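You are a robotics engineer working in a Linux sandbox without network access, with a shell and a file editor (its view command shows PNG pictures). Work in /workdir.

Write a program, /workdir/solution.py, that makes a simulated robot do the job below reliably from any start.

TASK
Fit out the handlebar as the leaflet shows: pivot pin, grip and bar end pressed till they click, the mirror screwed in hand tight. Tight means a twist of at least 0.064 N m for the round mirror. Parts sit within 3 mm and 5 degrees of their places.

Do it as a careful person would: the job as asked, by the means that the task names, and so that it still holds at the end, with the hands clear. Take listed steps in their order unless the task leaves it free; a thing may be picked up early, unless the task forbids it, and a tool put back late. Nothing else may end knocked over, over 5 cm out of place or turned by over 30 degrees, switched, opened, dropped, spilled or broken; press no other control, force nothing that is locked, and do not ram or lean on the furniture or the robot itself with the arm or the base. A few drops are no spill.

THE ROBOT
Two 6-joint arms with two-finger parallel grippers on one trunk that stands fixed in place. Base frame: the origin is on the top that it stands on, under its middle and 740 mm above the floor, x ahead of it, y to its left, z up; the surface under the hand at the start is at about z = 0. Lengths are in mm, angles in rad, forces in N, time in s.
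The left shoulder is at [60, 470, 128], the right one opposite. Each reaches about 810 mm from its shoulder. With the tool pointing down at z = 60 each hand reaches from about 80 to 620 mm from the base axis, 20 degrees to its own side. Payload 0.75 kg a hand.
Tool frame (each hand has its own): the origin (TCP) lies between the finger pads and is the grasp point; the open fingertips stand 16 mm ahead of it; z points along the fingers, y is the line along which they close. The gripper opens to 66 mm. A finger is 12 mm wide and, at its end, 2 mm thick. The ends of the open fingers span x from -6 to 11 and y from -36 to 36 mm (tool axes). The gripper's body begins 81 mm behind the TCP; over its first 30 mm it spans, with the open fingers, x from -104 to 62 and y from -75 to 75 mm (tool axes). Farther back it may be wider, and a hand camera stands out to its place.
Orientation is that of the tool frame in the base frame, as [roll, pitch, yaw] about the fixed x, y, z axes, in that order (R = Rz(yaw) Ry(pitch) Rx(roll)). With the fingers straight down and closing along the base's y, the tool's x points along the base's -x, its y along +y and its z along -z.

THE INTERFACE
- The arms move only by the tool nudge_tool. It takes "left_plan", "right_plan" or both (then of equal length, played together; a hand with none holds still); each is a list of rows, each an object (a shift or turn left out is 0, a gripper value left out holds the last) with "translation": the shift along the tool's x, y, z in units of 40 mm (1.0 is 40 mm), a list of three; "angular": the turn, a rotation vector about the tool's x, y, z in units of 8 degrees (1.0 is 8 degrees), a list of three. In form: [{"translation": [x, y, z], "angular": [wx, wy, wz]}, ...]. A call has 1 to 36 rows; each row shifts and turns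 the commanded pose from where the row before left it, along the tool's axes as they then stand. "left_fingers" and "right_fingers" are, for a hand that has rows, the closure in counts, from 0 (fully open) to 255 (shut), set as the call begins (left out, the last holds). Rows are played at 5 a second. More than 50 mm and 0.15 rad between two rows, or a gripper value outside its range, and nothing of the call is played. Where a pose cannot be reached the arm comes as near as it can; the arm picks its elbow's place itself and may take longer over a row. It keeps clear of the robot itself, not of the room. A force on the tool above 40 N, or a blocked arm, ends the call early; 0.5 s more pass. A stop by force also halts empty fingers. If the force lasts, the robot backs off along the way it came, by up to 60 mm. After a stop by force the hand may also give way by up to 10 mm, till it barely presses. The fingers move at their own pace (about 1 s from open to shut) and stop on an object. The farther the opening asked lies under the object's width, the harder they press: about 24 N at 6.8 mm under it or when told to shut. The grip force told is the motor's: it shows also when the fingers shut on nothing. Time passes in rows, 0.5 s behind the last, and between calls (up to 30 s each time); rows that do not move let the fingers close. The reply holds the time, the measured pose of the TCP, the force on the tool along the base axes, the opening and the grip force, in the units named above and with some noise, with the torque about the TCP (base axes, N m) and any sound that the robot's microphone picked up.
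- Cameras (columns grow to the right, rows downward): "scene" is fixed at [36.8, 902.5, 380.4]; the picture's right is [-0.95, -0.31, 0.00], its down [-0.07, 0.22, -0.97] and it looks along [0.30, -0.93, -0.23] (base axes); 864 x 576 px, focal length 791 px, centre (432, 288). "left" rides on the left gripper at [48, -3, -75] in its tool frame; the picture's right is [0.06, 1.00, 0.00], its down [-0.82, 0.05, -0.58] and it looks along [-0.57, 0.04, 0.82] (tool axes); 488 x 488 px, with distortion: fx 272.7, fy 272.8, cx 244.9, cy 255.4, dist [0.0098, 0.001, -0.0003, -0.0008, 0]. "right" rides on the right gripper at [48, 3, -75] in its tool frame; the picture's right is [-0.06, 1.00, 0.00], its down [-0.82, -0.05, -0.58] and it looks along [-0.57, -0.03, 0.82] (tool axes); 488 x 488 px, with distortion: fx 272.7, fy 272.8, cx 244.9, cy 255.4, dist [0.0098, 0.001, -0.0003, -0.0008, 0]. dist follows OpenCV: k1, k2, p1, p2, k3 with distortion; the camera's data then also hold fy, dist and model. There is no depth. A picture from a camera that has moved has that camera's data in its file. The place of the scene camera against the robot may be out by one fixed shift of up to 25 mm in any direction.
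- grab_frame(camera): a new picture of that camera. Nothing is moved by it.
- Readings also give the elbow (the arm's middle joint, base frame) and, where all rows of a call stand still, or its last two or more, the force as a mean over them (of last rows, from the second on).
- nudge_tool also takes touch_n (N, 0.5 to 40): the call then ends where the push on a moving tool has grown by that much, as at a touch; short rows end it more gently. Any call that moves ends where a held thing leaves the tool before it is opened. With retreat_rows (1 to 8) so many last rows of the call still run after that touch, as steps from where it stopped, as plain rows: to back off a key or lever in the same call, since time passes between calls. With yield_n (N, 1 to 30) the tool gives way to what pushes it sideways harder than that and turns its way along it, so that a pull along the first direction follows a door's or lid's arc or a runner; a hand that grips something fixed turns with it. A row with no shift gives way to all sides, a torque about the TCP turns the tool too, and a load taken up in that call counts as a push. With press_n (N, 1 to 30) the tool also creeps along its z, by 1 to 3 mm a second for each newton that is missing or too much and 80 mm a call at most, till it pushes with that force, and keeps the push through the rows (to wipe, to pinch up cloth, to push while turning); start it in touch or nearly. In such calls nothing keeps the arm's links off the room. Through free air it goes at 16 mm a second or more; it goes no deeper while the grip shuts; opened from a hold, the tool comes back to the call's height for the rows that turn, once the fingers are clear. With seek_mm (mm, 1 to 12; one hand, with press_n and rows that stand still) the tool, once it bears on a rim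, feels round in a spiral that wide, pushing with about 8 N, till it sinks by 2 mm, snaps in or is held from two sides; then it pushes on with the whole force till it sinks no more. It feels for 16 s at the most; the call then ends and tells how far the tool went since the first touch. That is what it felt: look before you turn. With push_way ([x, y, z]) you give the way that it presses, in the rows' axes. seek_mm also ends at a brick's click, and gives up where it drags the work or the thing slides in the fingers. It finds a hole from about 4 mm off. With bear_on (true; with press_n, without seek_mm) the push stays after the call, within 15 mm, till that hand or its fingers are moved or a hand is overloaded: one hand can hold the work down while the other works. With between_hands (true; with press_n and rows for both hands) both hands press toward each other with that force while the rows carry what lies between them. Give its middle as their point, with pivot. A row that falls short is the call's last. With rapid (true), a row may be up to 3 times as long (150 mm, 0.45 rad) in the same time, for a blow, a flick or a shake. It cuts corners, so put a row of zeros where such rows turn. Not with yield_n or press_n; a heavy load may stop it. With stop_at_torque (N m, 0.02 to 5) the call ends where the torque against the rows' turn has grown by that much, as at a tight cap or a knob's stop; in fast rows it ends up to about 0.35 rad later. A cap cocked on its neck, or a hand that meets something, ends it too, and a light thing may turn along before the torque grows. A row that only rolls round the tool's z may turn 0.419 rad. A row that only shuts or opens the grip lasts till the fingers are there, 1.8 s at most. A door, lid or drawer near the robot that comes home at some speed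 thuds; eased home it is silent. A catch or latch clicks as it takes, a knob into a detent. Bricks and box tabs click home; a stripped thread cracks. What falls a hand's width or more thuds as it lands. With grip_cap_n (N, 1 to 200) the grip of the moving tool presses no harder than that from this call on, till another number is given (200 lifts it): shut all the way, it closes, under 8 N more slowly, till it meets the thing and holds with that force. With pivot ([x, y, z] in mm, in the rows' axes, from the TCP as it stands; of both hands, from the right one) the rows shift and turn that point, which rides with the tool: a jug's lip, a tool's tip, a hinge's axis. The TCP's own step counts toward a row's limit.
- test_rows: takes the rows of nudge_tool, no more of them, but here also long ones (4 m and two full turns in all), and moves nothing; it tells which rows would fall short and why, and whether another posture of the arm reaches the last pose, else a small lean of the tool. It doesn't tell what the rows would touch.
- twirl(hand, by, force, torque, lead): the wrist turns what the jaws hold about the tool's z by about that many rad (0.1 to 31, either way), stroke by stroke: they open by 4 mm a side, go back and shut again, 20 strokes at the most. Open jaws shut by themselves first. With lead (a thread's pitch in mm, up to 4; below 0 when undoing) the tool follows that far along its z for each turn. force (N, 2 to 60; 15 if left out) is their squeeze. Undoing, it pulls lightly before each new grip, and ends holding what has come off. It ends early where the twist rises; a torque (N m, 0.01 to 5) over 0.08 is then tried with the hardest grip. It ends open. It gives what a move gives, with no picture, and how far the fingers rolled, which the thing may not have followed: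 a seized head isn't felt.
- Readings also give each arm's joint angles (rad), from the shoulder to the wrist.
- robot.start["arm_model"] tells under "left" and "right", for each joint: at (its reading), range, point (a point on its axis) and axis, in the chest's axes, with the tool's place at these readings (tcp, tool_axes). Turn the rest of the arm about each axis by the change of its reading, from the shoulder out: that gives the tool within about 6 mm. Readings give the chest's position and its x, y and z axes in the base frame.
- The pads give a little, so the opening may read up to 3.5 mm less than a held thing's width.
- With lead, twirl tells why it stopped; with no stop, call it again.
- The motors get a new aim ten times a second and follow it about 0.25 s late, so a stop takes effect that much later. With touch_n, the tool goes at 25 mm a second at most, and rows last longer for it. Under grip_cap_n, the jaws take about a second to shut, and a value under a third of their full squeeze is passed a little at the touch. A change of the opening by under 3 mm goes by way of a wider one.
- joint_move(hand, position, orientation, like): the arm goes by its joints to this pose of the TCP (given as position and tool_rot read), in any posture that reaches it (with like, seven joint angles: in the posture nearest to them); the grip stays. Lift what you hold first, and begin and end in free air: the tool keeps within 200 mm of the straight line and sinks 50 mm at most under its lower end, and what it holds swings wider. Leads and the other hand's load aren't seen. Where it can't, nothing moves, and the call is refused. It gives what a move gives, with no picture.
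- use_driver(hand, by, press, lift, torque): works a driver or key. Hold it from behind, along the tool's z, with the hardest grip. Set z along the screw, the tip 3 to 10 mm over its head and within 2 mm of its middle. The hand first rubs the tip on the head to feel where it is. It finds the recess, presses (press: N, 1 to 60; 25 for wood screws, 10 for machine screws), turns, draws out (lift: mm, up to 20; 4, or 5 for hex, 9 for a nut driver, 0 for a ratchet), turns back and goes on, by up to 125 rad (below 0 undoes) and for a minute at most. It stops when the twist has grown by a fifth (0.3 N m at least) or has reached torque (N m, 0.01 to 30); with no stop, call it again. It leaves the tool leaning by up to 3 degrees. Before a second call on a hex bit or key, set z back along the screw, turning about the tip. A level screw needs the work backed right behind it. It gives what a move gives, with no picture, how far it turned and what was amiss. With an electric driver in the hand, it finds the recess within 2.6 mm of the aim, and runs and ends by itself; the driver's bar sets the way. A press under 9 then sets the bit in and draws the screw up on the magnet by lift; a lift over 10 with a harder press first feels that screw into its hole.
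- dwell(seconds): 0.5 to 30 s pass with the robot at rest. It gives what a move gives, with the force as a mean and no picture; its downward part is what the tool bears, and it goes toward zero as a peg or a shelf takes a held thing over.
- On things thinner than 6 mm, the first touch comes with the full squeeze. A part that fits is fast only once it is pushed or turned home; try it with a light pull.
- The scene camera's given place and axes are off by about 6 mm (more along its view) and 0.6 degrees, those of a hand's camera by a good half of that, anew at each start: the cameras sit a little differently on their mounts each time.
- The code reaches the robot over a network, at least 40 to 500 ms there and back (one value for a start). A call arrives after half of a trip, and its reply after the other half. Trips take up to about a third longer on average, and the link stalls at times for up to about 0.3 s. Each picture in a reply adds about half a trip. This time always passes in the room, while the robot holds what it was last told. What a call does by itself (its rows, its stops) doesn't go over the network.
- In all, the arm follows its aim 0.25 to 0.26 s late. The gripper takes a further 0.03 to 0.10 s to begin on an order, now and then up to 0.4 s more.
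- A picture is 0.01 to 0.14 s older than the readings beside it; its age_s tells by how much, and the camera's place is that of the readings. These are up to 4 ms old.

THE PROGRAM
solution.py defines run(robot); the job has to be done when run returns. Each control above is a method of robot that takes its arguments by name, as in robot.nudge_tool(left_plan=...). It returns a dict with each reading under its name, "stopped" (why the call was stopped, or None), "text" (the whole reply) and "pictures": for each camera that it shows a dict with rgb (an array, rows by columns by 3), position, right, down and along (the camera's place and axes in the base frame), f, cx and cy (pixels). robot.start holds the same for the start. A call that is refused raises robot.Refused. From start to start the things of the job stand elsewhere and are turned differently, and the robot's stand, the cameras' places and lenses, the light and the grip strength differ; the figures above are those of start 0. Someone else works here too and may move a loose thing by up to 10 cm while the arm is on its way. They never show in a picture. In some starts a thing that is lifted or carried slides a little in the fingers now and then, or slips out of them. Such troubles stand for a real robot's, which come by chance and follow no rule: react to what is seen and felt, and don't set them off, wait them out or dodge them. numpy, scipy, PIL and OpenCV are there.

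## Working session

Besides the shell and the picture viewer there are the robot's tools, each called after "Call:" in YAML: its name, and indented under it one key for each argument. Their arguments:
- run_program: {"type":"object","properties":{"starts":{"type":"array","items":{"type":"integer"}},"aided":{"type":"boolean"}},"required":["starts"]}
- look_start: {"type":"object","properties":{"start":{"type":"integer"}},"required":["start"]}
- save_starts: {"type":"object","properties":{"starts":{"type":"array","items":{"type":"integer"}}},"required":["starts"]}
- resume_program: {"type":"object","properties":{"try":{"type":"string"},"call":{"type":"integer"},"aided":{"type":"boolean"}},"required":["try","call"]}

Start 0 reads:
time_s: 0.0
left_position: [396.7, 470.7, 285.1]
left_tool_rot: [3.14, -0.011, 3.14]
left_wrist_force: [0.0, 0.0, 0.3]
left_torque: [0.0, 0.02, -0.03]
left_gripper_width: 66.0
left_finger_force: 0.0
left_joint angles: [-0.002, -0.052, 0.0, 1.443, -0.002, 1.763, -0.003]
left_elbow: [104.1, 469.9, 431.0]
right_position: [353.4, -340.5, 289.0]
right_tool_rot: [-3.14, -0.007, -3.14]
right_wrist_force: [0.2, -0.1, -0.4]
right_torque: [0.02, -0.02, 0.01]
right_gripper_width: 66.0
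right_finger_force: 0.0
right_joint angles: [0.415, -0.106, 0.0, 1.489, 0.002, 1.766, 0.414]
right_elbow: [85.0, -459.2, 433.0]
chest position: [-0.1, -0.0, 128.0]
chest axes: [[1.0, 0.0, 0.0], [0.0, 1.0, 0.0], [0.0, 0.0, 1.0]]
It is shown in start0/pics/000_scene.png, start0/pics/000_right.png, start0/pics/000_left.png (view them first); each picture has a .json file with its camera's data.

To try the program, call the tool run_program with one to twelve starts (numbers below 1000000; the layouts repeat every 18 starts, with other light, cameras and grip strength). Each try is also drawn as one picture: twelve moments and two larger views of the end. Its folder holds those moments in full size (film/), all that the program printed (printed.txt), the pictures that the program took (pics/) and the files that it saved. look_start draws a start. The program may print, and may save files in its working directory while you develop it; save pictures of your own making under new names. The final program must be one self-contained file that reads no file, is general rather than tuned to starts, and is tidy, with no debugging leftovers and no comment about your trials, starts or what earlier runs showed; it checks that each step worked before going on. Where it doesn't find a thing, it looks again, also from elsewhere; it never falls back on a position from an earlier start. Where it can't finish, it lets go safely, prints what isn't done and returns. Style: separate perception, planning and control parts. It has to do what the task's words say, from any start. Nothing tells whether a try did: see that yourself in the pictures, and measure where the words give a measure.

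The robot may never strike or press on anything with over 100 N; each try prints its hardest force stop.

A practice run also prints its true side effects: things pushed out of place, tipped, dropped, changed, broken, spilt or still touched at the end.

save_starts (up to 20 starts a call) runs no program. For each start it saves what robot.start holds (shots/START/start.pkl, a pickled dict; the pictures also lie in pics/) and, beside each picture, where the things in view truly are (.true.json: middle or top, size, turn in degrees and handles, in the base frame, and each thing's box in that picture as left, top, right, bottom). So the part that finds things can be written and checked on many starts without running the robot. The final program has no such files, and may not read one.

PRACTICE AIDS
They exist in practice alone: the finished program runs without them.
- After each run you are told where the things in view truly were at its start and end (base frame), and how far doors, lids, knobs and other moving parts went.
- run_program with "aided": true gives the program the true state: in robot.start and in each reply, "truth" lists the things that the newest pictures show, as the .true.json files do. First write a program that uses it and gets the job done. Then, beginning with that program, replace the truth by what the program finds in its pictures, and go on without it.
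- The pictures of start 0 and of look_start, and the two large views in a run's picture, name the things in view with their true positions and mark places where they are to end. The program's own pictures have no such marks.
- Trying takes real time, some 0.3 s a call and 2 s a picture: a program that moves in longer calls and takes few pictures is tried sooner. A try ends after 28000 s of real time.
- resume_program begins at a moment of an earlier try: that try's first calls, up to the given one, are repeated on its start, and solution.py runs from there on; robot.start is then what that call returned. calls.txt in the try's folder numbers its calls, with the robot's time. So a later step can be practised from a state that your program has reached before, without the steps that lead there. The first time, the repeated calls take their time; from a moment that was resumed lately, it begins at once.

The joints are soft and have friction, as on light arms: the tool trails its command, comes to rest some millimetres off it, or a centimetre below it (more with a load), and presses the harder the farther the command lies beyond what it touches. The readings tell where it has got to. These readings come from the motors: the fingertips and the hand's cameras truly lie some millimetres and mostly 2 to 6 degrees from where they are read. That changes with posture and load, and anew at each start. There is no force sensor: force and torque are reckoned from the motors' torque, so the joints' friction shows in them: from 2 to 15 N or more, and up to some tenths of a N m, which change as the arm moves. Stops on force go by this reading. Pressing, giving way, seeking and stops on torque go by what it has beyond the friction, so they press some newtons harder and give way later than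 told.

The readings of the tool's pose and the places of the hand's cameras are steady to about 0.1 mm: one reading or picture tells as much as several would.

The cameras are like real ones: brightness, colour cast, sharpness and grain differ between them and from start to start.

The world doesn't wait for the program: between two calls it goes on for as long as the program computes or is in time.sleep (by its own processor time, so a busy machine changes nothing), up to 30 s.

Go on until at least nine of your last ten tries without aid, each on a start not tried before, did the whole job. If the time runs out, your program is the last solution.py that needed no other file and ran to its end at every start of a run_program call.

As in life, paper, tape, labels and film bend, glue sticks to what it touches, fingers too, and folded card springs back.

```bash
cd /workdir; ls -laR . | head -50; cat start0/pics/*.json; nproc; free -g; python3 -V; pip list 2>/dev/null
```

```text
.:
total 16
drwxr-xr-x  4 agent agent 4096 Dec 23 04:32 .
drwxr-xr-x 22 root  root  4096 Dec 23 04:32 ..
drwxr-xr-x  2 agent agent 4096 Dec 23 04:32 pics
drwxr-xr-x  3 agent agent 4096 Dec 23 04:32 start0

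./pics:
total 8
drwxr-xr-x 2 agent agent 4096 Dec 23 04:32 .
drwxr-xr-x 4 agent agent 4096 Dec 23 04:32 ..

./start0:
total 12
drwxr-xr-x 3 agent agent 4096 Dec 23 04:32 .
drwxr-xr-x 4 agent agent 4096 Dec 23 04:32 ..
drwxr-xr-x 2 agent agent 4096 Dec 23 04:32 pics

./start0/pics:
total 1248
drwxr-xr-x 2 agent agent   4096 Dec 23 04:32 .
drwxr-xr-x 3 agent agent   4096 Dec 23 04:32 ..
-rw-r--r-- 1 agent agent    272 Jan  1  1970 000_left.json
-rw-r--r-- 1 agent agent 300345 Jan  1  1970 000_left.png
-rw-r--r-- 1 agent agent    275 Jan  1  1970 000_right.json
-rw-r--r-- 1 agent agent 251372 Jan  1  1970 000_right.png
-rw-r--r-- 1 agent agent    195 Jan  1  1970 000_scene.json
-rw-r--r-- 1 agent agent 699060 Jan  1  1970 000_scene.png
{"position": [349.4, 466.4, 359.9], "right": [-0.0593, 0.9983, 0.0022], "down": [0.8223, 0.0475, 0.567], "along": [0.5659, 0.0354, -0.8237], "f": 272.7, "cx": 244.9, "cy": 255.4, "fy": 272.8, "dist": [0.0098, 0.001, -0.0003, -0.0008, 0], "model": "radial", "age_s": 0.029}{"position": [306.6, -337.3, 365.0], "right": [0.0575, 0.9983, -0.0027], "down": [0.8205, -0.0457, 0.5699], "along": [0.5688, -0.035, -0.8217], "f": 272.7, "cx": 244.9, "cy": 255.4, "fy": 272.8, "dist": [0.0098, 0.001, -0.0003, -0.0008, 0], "model": "radial", "age_s": 0.023}{"position": [36.8, 902.5, 380.4], "right": [-0.9516, -0.3074, 0.0], "down": [-0.0706, 0.2186, -0.9733], "along": [0.2992, -0.9261, -0.2297], "f": 791.3, "cx": 432.0, "cy": 288.0, "age_s": 0.091}2
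               total        used        free      shared  buff/cache   available
Mem:               3           0           3           0           0           3
Swap:              0           0           0
Python 3.13.15
```

View /workdir/start0/pics/000_scene.png

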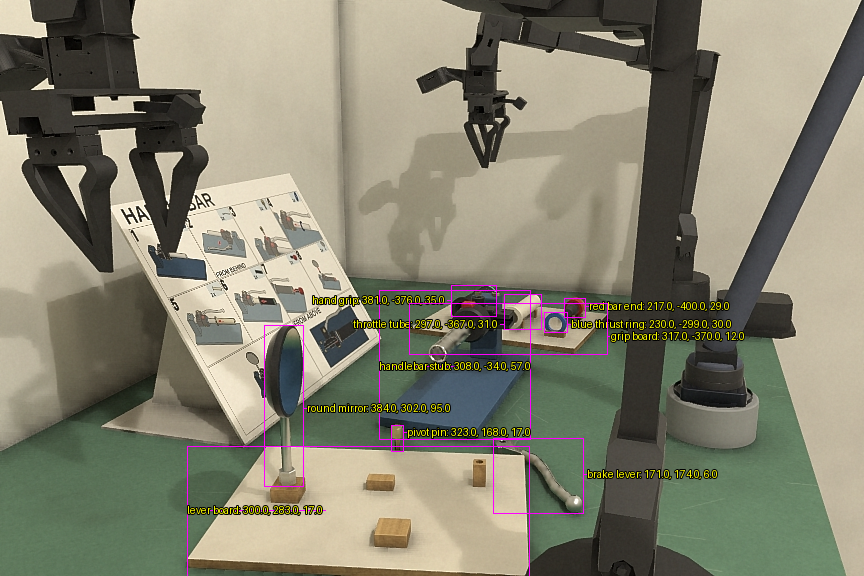

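View /workdir/start0/pics/000_right.png

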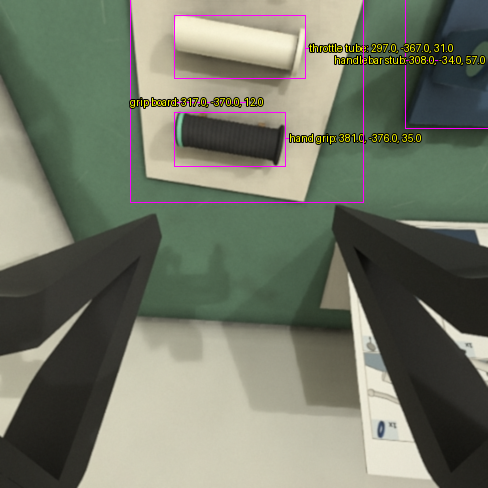

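View /workdir/start0/pics/000_left.png

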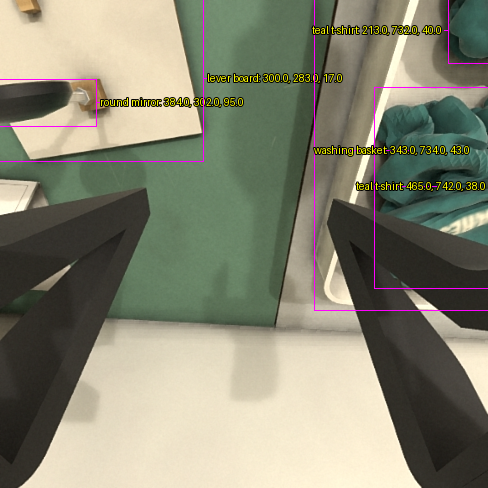

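Call:
save_starts:
  starts: [0,1,2,3,4,5,6,7,8,9,10,11,12,13,14,15,16,17]

```text
shots/0: start.pkl, pics/000_scene.true.json, pics/000_right.true.json, pics/000_left.true.json
shots/1: start.pkl, pics/000_scene.true.json, pics/000_right.true.json, pics/000_left.true.json
shots/2: start.pkl, pics/000_scene.true.json, pics/000_right.true.json, pics/000_left.true.json
shots/3: start.pkl, pics/000_scene.true.json, pics/000_right.true.json, pics/000_left.true.json
shots/4: start.pkl, pics/000_scene.true.json, pics/000_right.true.json, pics/000_left.true.json
shots/5: start.pkl, pics/000_scene.true.json, pics/000_right.true.json, pics/000_left.true.json
shots/6: start.pkl, pics/000_scene.true.json, pics/000_right.true.json, pics/000_left.true.json
shots/7: start.pkl, pics/000_scene.true.json, pics/000_right.true.json, pics/000_left.true.json
shots/8: start.pkl, pics/000_scene.true.json, pics/000_right.true.json, pics/000_left.true.json
shots/9: start.pkl, pics/000_scene.true.json, pics/000_right.true.json, pics/000_left.true.json
shots/10: start.pkl, pics/000_scene.true.json, pics/000_right.true.json, pics/000_left.true.json
shots/11: start.pkl, pics/000_scene.true.json, pics/000_right.true.json, pics/000_left.true.json
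shots/12: start.pkl, pics/000_scene.true.json, pics/000_right.true.json, pics/000_left.true.json
shots/13: start.pkl, pics/000_scene.true.json, pics/000_right.true.json, pics/000_left.true.json
shots/14: start.pkl, pics/000_scene.true.json, pics/000_right.true.json, pics/000_left.true.json
shots/15: start.pkl, pics/000_scene.true.json, pics/000_right.true.json, pics/000_left.true.json
shots/16: start.pkl, pics/000_scene.true.json, pics/000_right.true.json, pics/000_left.true.json
shots/17: start.pkl, pics/000_scene.true.json, pics/000_right.true.json, pics/000_left.true.json
```

```bash
cd /workdir; python3 -c "
import cv2,numpy,scipy,PIL;print(cv2.__version__,numpy.__version__,scipy.__version__,PIL.__version__)
im=cv2.imread('start0/pics/000_scene.png')
cv2.imwrite('/tmp/a.png',cv2.resize(im[160:460,100:400],None,fx=4,fy=4,interpolation=cv2.INTER_CUBIC))
cv2.imwrite('/tmp/b.png',cv2.resize(im[270:570,330:630],None,fx=4,fy=4,interpolation=cv2.INTER_CUBIC))
"; python3 -c "
import pkgutil
print([m.name for m in pkgutil.iter_modules() if 'site-packages' in str(m.module_finder)])"; which gcc g++ cc clang
```

```text
4.12.0 2.3.5 1.16.1 12.3.0
['OpenGL', 'PIL', 'absl', 'etils', 'fsspec', 'glfw', 'importlib_resources', 'mujoco', 'numpy', 'scipy', 'typing_extensions', 'zipp']which: no gcc in (/usr/local/sbin:/usr/local/bin:/usr/sbin:/usr/bin:/sbin:/bin)
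which: no g++ in (/usr/local/sbin:/usr/local/bin:/usr/sbin:/usr/bin:/sbin:/bin)
which: no cc in (/usr/local/sbin:/usr/local/bin:/usr/sbin:/usr/bin:/sbin:/bin)
which: no clang in (/usr/local/sbin:/usr/local/bin:/usr/sbin:/usr/bin:/sbin:/bin)
```

View /tmp/a.png

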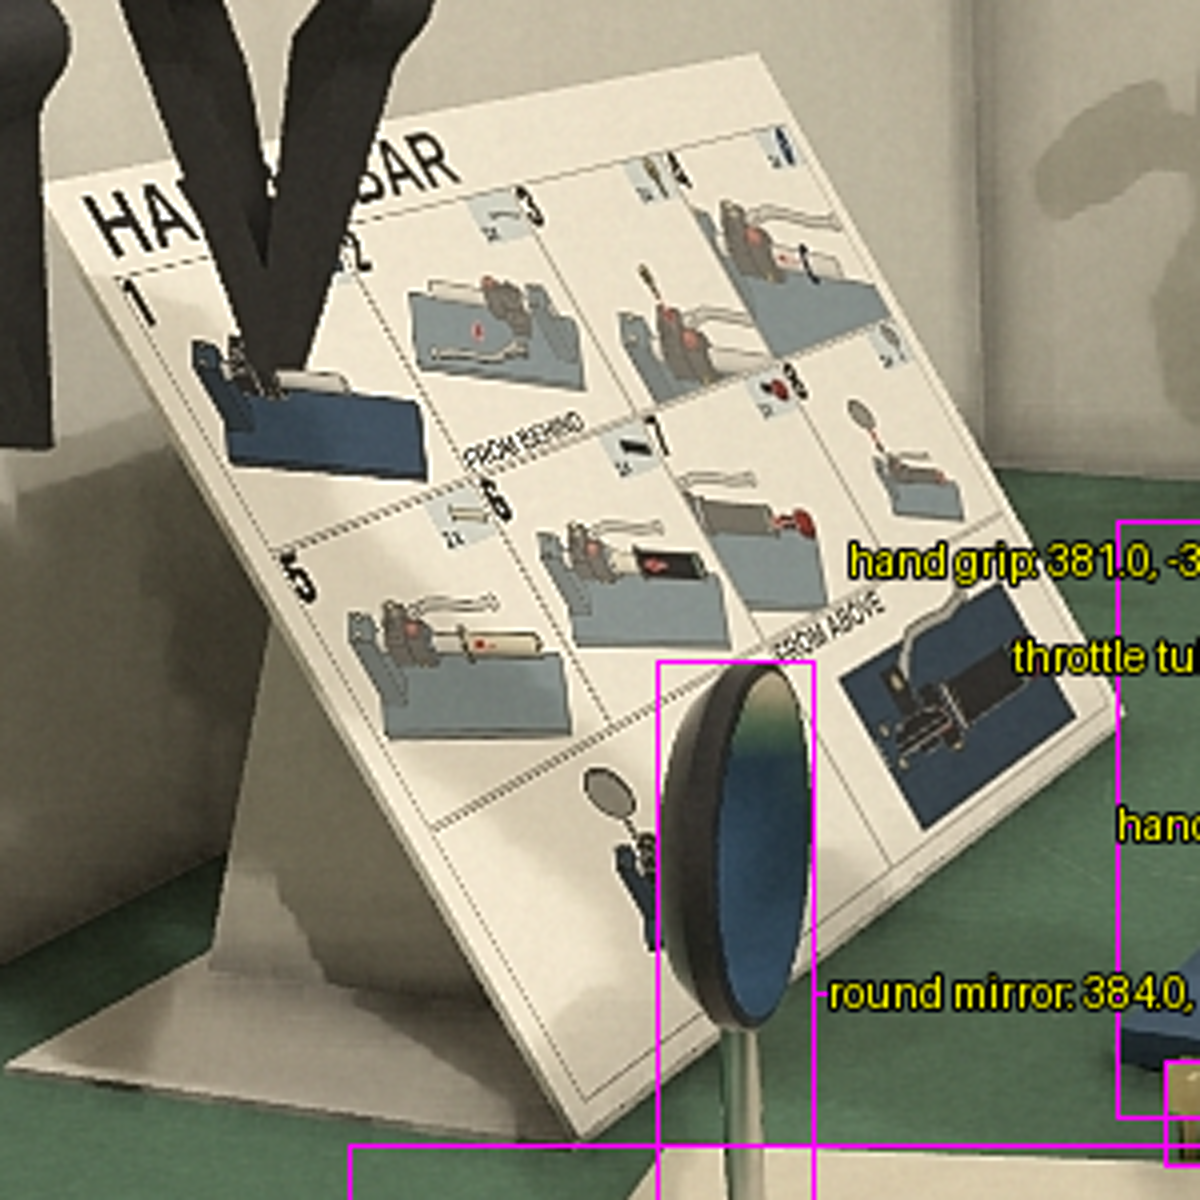

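View /tmp/b.png

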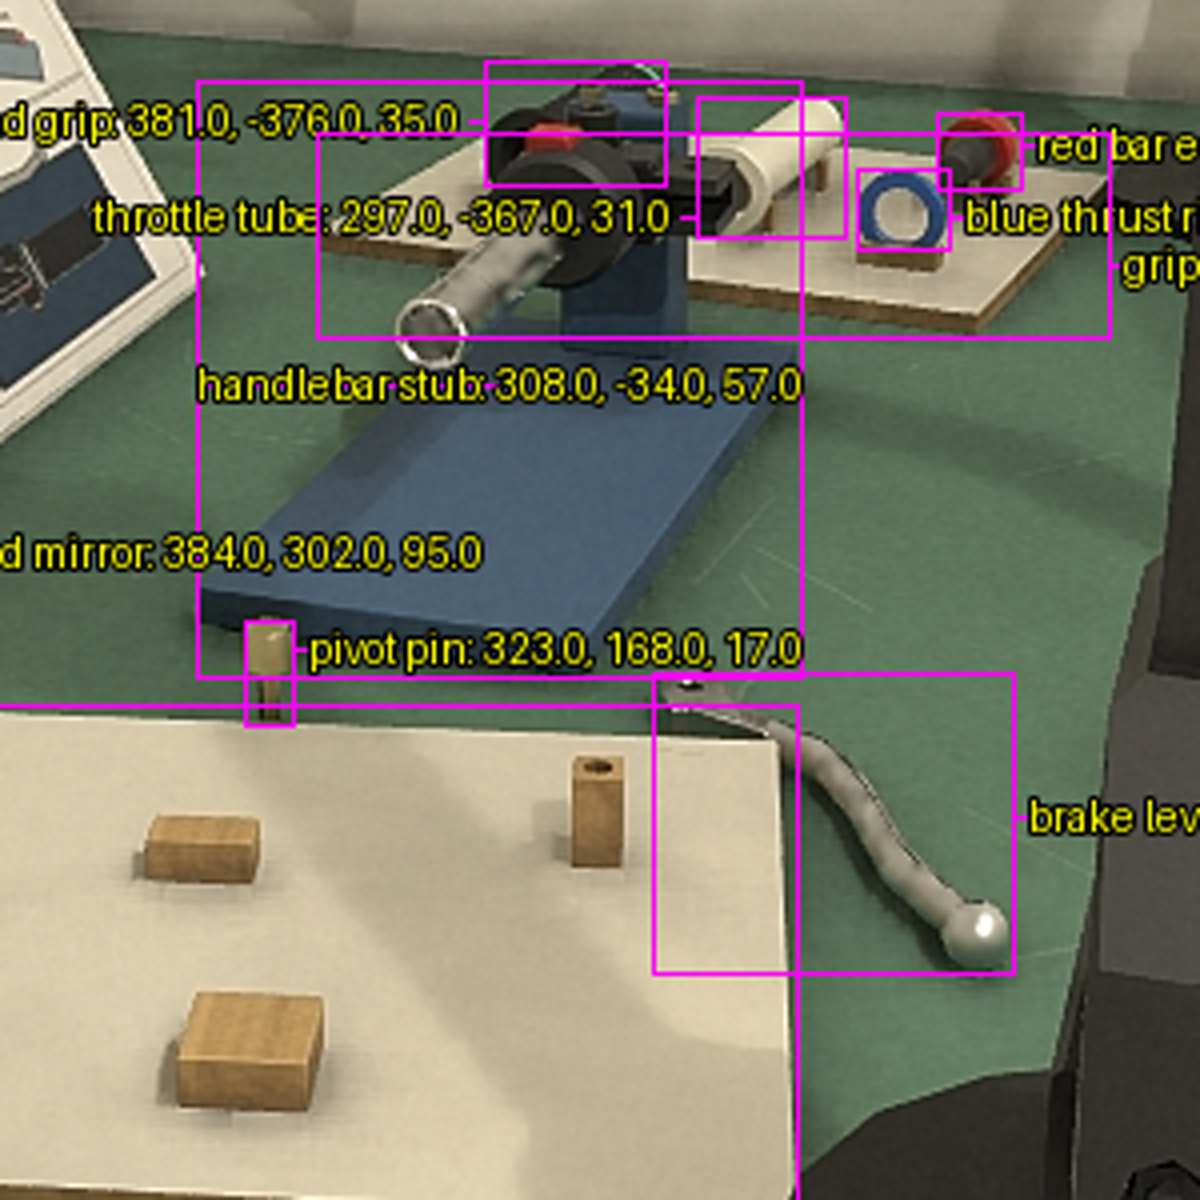

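```bash
cd /workdir; cat shots/0/pics/000_scene.true.json; echo; python3 -c "
import pickle,json
s=pickle.load(open('shots/0/start.pkl','rb'))
for k,v in s.items():
    if k=='pictures':
        for c,p in v.items(): print(c,{a:(b if a!='rgb' else b.shape) for a,b in p.items()})
    else: print(k,v)
"; ls shots/0/pics
```

```text
{"time_s": 0.0, "things": [{"name": "handlebar stub", "centre": [308.0, -34.0, 57.0], "size": [280.0, 120.0, 113.0], "yaw": 89.0, "tilt": 0, "foot_top_z": [0.0, 113.0], "box": [379, 290, 530, 439]}, {"name": "brake lever", "centre": [171.0, 174.0, 6.0], "size": [163.0, 48.0, 16.0], "yaw": 118.0, "tilt": 1, "foot_top_z": [-4.0, 16.0], "box": [493, 438, 583, 513]}, {"name": "blue thrust ring", "centre": [230.0, -299.0, 30.0], "size": [36.0, 36.0, 5.0], "yaw": -61.0, "tilt": 90, "foot_top_z": [12.0, 48.0], "box": [544, 312, 567, 332]}, {"name": "throttle tube", "centre": [297.0, -367.0, 31.0], "size": [38.0, 38.0, 119.0], "yaw": -80.0, "tilt": 90, "foot_top_z": [12.0, 50.0], "box": [504, 294, 541, 329]}, {"name": "pivot pin", "centre": [323.0, 168.0, 17.0], "size": [13.0, 13.0, 33.0], "yaw": 3.0, "tilt": 0, "foot_top_z": [0.0, 33.0], "box": [391, 425, 403, 451]}, {"name": "hand grip", "centre": [381.0, -376.0, 35.0], "size": [44.0, 44.0, 118.0], "yaw": 91.0, "tilt": 90, "foot_top_z": [13.0, 57.0], "box": [451, 285, 496, 316]}, {"name": "red bar end", "centre": [217.0, -400.0, 29.0], "size": [31.0, 31.0, 56.0], "yaw": 83.0, "tilt": 91, "foot_top_z": [13.0, 45.0], "box": [564, 298, 585, 317]}, {"name": "round mirror", "centre": [384.0, 302.0, 95.0], "size": [84.0, 20.0, 165.0], "yaw": -77.0, "tilt": 0, "foot_top_z": [12.0, 177.0], "box": [264, 325, 303, 486]}, {"name": "grip board", "centre": [317.0, -370.0, 12.0], "size": [220.0, 280.0, 23.0], "yaw":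 -97.0, "tilt": 0, "foot_top_z": [0.0, 23.0], "box": [409, 303, 607, 354]}, {"name": "lever board", "centre": [300.0, 283.0, 17.0], "size": [220.0, 280.0, 33.0], "yaw": -77.0, "tilt": 0, "foot_top_z": [0.0, 33.0], "box": [187, 446, 529, 576]}, {"name": "teal t-shirt", "centre": [465.0, 742.0, 38.0], "corners": [[527.0, 829.0, 47.0], [333.0, 785.0, 15.0], [382.0, 627.0, 6.0], [592.0, 710.0, 18.0]], "top_z": 98.0, "own_corners": [[337.0, 791.0, 6.0], [407.0, 634.0, 6.0], [484.0, 661.0, 18.0], [428.0, 795.0, 5.0]], "lies_open": 0.13, "neck": [508.0, 660.0, 8.0]}, {"name": "washing basket", "centre": [343.0, 734.0, 43.0], "size": [285.0, 510.0, 85.0], "yaw": -90.0, "tilt": 0, "foot_top_z": [0.0, 85.0]}, {"name": "teal t-shirt", "centre": [213.0, 732.0, 40.0], "corners": [[235.0, 860.0, 23.0], [99.0, 670.0, 71.0], [244.0, 607.0, 20.0], [327.0, 743.0, 19.0]], "top_z": 96.0, "own_corners": [[278.0, 752.0, 6.0], [266.0, 762.0, 6.0], [298.0, 727.0, 5.0], [249.0, 847.0, 44.0]], "lies_open": 0.12, "neck": [165.0, 764.0, 80.0]}]}
stopped None
text time_s: 0.0
left_position: [396.7, 470.7, 285.1]
left_tool_rot: [3.14, -0.011, 3.14]
left_wrist_force: [0.0, 0.0, 0.3]
left_torque: [0.0, 0.02, -0.03]
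left_gripper_width: 66.0
left_finger_force: 0.0
left_joint angles: [-0.002, -0.052, 0.0, 1.443, -0.002, 1.763, -0.003]
left_elbow: [104.1, 469.9, 431.0]
right_position: [353.4, -340.5, 289.0]
right_tool_rot: [-3.14, -0.007, -3.14]
right_wrist_force: [0.2, -0.1, -0.4]
right_torque: [0.02, -0.02, 0.01]
right_gripper_width: 66.0
right_finger_force: 0.0
right_joint angles: [0.415, -0.106, 0.0, 1.489, 0.002, 1.766, 0.414]
right_elbow: [85.0, -459.2, 433.0]
chest position: [-0.1, -0.0, 128.0]
chest axes: [[1.0, 0.0, 0.0], [0.0, 1.0, 0.0], [0.0, 0.0, 1.0]]
time_s 0.0
left_position [396.7, 470.7, 285.1]
left_tool_rot [3.14, -0.011, 3.14]
left_wrist_force [0.0, 0.0, 0.3]
left_torque [0.0, 0.02, -0.03]
left_gripper_width 66.0
left_finger_force 0.0
left_joint angles [-0.002, -0.052, 0.0, 1.443, -0.002, 1.763, -0.003]
left_elbow [104.1, 469.9, 431.0]
right_position [353.4, -340.5, 289.0]
right_tool_rot [-3.14, -0.007, -3.14]
right_wrist_force [0.2, -0.1, -0.4]
right_torque [0.02, -0.02, 0.01]
right_gripper_width 66.0
right_finger_force 0.0
right_joint angles [0.415, -0.106, 0.0, 1.489, 0.002, 1.766, 0.414]
right_elbow [85.0, -459.2, 433.0]
chest position [-0.1, -0.0, 128.0]
chest axes [[1.0, 0.0, 0.0], [0.0, 1.0, 0.0], [0.0, 0.0, 1.0]]
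scene {'position': array([ 36.8, 902.5, 380.4]), 'right': array([-0.9516, -0.3074,  0.    ]), 'down': array([-0.0706,  0.2186, -0.9733]), 'along': array([ 0.2992, -0.9261, -0.2297]), 'f': 791.3, 'cx': 432.0, 'cy': 288.0, 'age_s': 0.091, 'rgb': (576, 864, 3)}
right {'position': array([ 306.6, -337.3,  365. ]), 'right': array([ 0.0575,  0.9983, -0.0027]), 'down': array([ 0.8205, -0.0457,  0.5699]), 'along': array([ 0.5688, -0.035 , -0.8217]), 'f': 272.7, 'cx': 244.9, 'cy': 255.4, 'fy': 272.8, 'dist': array([ 0.0098,  0.001 , -0.0003, -0.0008,  0.    ]), 'model': 'radial', 'age_s': 0.023, 'rgb': (488, 488, 3)}
left {'position': array([349.4, 466.4, 359.9]), 'right': array([-0.0593,  0.9983,  0.0022]), 'down': array([0.8223, 0.0475, 0.567 ]), 'along': array([ 0.5659,  0.0354, -0.8237]), 'f': 272.7, 'cx': 244.9, 'cy': 255.4, 'fy': 272.8, 'dist': array([ 0.0098,  0.001 , -0.0003, -0.0008,  0.    ]), 'model': 'radial', 'age_s': 0.029, 'rgb': (488, 488, 3)}
arm_model {'left': {'at': [-0.00087, -0.05306, 0.0, 1.44269, -0.00244, 1.76243, -0.00332], 'range': [[-3.05433, 3.05433], [-1.81514, 1.22173], [0.0, 0.0], [0.03491, 3.10669], [-3.05433, 3.05433], [-1.8326, 2.19911], [-3.05433, 3.05433]], 'point': [[60.0, 470.0, -48.0], [60.0, 470.0, 0.0], [60.0, 470.0, 0.0], [103.6, 470.0, 302.8], [300.3, 470.2, 338.8], [398.7, 470.3, 356.8], [397.6, 470.6, 252.1]], 'axis': [[0.0, 0.0, -1.0], [-0.0009, 1.0, 0.0], [0.0, 0.0, 0.0], [-0.0009, 1.0, 0.0], [-0.9836, -0.0009, -0.1802], [-0.0014, 1.0, 0.0025], [0.0105, -0.0025, 0.9999]], 'slides': [False, False, False, False, False, False, False], 'tcp': [396.6, 470.8, 157.1], 'tool_axes': [[-1.0, 0.0011, 0.0097], [0.0011, 1.0, 0.0024], [-0.0097, 0.0025, -1.0]]}, 'right': {'at': [0.41504, -0.10629, 0.0, 1.48946, 0.0014, 1.76575, 0.41277], 'range': [[-3.05433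, 3.05433], [-1.81514, 1.22173], [0.0, 0.0], [0.03491, 3.10669], [-3.05433, 3.05433], [-1.8326, 2.19911], [-3.05433, 3.05433]], 'point': [[60.0, -470.0, -48.0], [60.0, -470.0, 0.0], [60.0, -470.0, 0.0], [85.1, -459.0, 304.7], [264.9, -379.7, 342.0], [354.8, -340.1, 360.6], [354.0, -340.3, 255.9]], 'axis': [[0.0, 0.0, 1.0], [-0.4031, 0.9151, 0.0], [0.0, 0.0, 0.0], [-0.4031, 0.9151, 0.0], [0.8991, 0.3961, 0.1865], [-0.4034, 0.915, 0.0013], [-0.0072, -0.0018, -1.0]], 'slides': [False, False, False, False, False, False, False], 'tcp': [353.4, -340.5, 160.9], 'tool_axes': [[-1.0, -0.0016, 0.0065], [-0.0016, 1.0, -0.0018], [-0.0064, -0.0018, -1.0]]}}
000_left.json
000_left.png
000_left.true.json
000_right.json
000_right.png
000_right.true.json
000_scene.json
000_scene.png
000_scene.true.json
```

```bash
cd /workdir; python3 -c "
import pickle,json,cv2,numpy as np
for g in range(3):
    ims=[]
    for i in range(6*g,6*g+6):
        s=pickle.load(open(f'shots/{i}/start.pkl','rb'))
        im=s['pictures']['scene']['rgb'][:,:,::-1].copy()
        cv2.putText(im,str(i),(10,30),0,1,(0,0,255),2)
        ims.append(im)
    cv2.imwrite(f'/tmp/g{g}.png',np.vstack([np.hstack(ims[k:k+2]) for k in (0,2,4)]))
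for i in range(18):
    d={}
    for c in ('scene','left','right'):
        t=json.load(open(f'shots/{i}/pics/000_{c}.true.json'))
        t=t if isinstance(t,list) else t.get('things',t)
        for x in t: d[x['name']]=x
    print(i,list(d))
"
```

```text
0 ['handlebar stub', 'brake lever', 'blue thrust ring', 'throttle tube', 'pivot pin', 'hand grip', 'red bar end', 'round mirror', 'grip board', 'lever board', 'teal t-shirt', 'washing basket']
1 ['handlebar stub', 'brake lever', 'blue thrust ring', 'throttle tube', 'pivot pin', 'hand grip', 'red bar end', 'round mirror', 'grip board', 'handlebar leaflet', 'lever board']
2 ['handlebar stub', 'brake lever', 'blue thrust ring', 'throttle tube', 'hand grip', 'red bar end', 'round mirror', 'grip board', 'lever board', 'washing basket', 'teal t-shirt']
3 ['handlebar stub', 'brake lever', 'blue thrust ring', 'throttle tube', 'hand grip', 'red bar end', 'round mirror', 'grip board', 'handlebar leaflet', 'lever board']
4 ['handlebar stub', 'brake lever', 'blue thrust ring', 'throttle tube', 'pivot pin', 'hand grip', 'red bar end', 'round mirror', 'grip board', 'lever board', 'teal t-shirt', 'washing basket']
5 ['handlebar stub', 'brake lever', 'blue thrust ring', 'throttle tube', 'pivot pin', 'hand grip', 'red bar end', 'round mirror', 'grip board', 'lever board', 'handlebar leaflet']
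6 ['handlebar stub', 'brake lever', 'blue thrust ring', 'throttle tube', 'pivot pin', 'hand grip', 'red bar end', 'round mirror', 'grip board', 'lever board', 'handlebar leaflet']
7 ['handlebar stub', 'brake lever', 'blue thrust ring', 'throttle tube', 'pivot pin', 'hand grip', 'red bar end', 'round mirror', 'grip board', 'lever board', 'handlebar leaflet']
8 ['handlebar stub', 'brake lever', 'blue thrust ring', 'throttle tube', 'pivot pin', 'hand grip', 'red bar end', 'round mirror', 'grip board', 'lever board', 'washing basket', 'teal t-shirt']
9 ['handlebar stub', 'brake lever', 'blue thrust ring', 'throttle tube', 'hand grip', 'red bar end', 'round mirror', 'grip board', 'lever board', 'washing basket', 'teal t-shirt']
10 ['handlebar stub', 'brake lever', 'blue thrust ring', 'throttle tube', 'pivot pin', 'hand grip', 'red bar end', 'round mirror', 'lever board', 'grip board', 'teal t-shirt', 'washing basket']
11 ['handlebar stub', 'brake lever', 'blue thrust ring', 'throttle tube', 'pivot pin', 'hand grip', 'red bar end', 'round mirror', 'grip board', 'lever board', 'handlebar leaflet']
12 ['handlebar stub', 'brake lever', 'blue thrust ring', 'throttle tube', 'hand grip', 'red bar end', 'round mirror', 'grip board', 'lever board', 'teal t-shirt', 'washing basket']
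13 ['handlebar stub', 'brake lever', 'blue thrust ring', 'throttle tube', 'pivot pin', 'hand grip', 'red bar end', 'round mirror', 'grip board', 'lever board', 'teal t-shirt', 'washing basket']
14 ['handlebar stub', 'brake lever', 'blue thrust ring', 'throttle tube', 'pivot pin', 'hand grip', 'red bar end', 'round mirror', 'grip board', 'lever board', 'handlebar leaflet', 'teal t-shirt', 'washing basket']
15 ['handlebar stub', 'brake lever', 'blue thrust ring', 'throttle tube', 'pivot pin', 'hand grip', 'red bar end', 'round mirror', 'grip board', 'lever board', 'handlebar leaflet']
16 ['handlebar stub', 'brake lever', 'blue thrust ring', 'throttle tube', 'pivot pin', 'hand grip', 'red bar end', 'round mirror', 'grip board', 'lever board', 'teal t-shirt', 'washing basket']
17 ['handlebar stub', 'brake lever', 'blue thrust ring', 'throttle tube', 'hand grip', 'red bar end', 'round mirror', 'grip board', 'lever board', 'teal t-shirt', 'washing basket']
```

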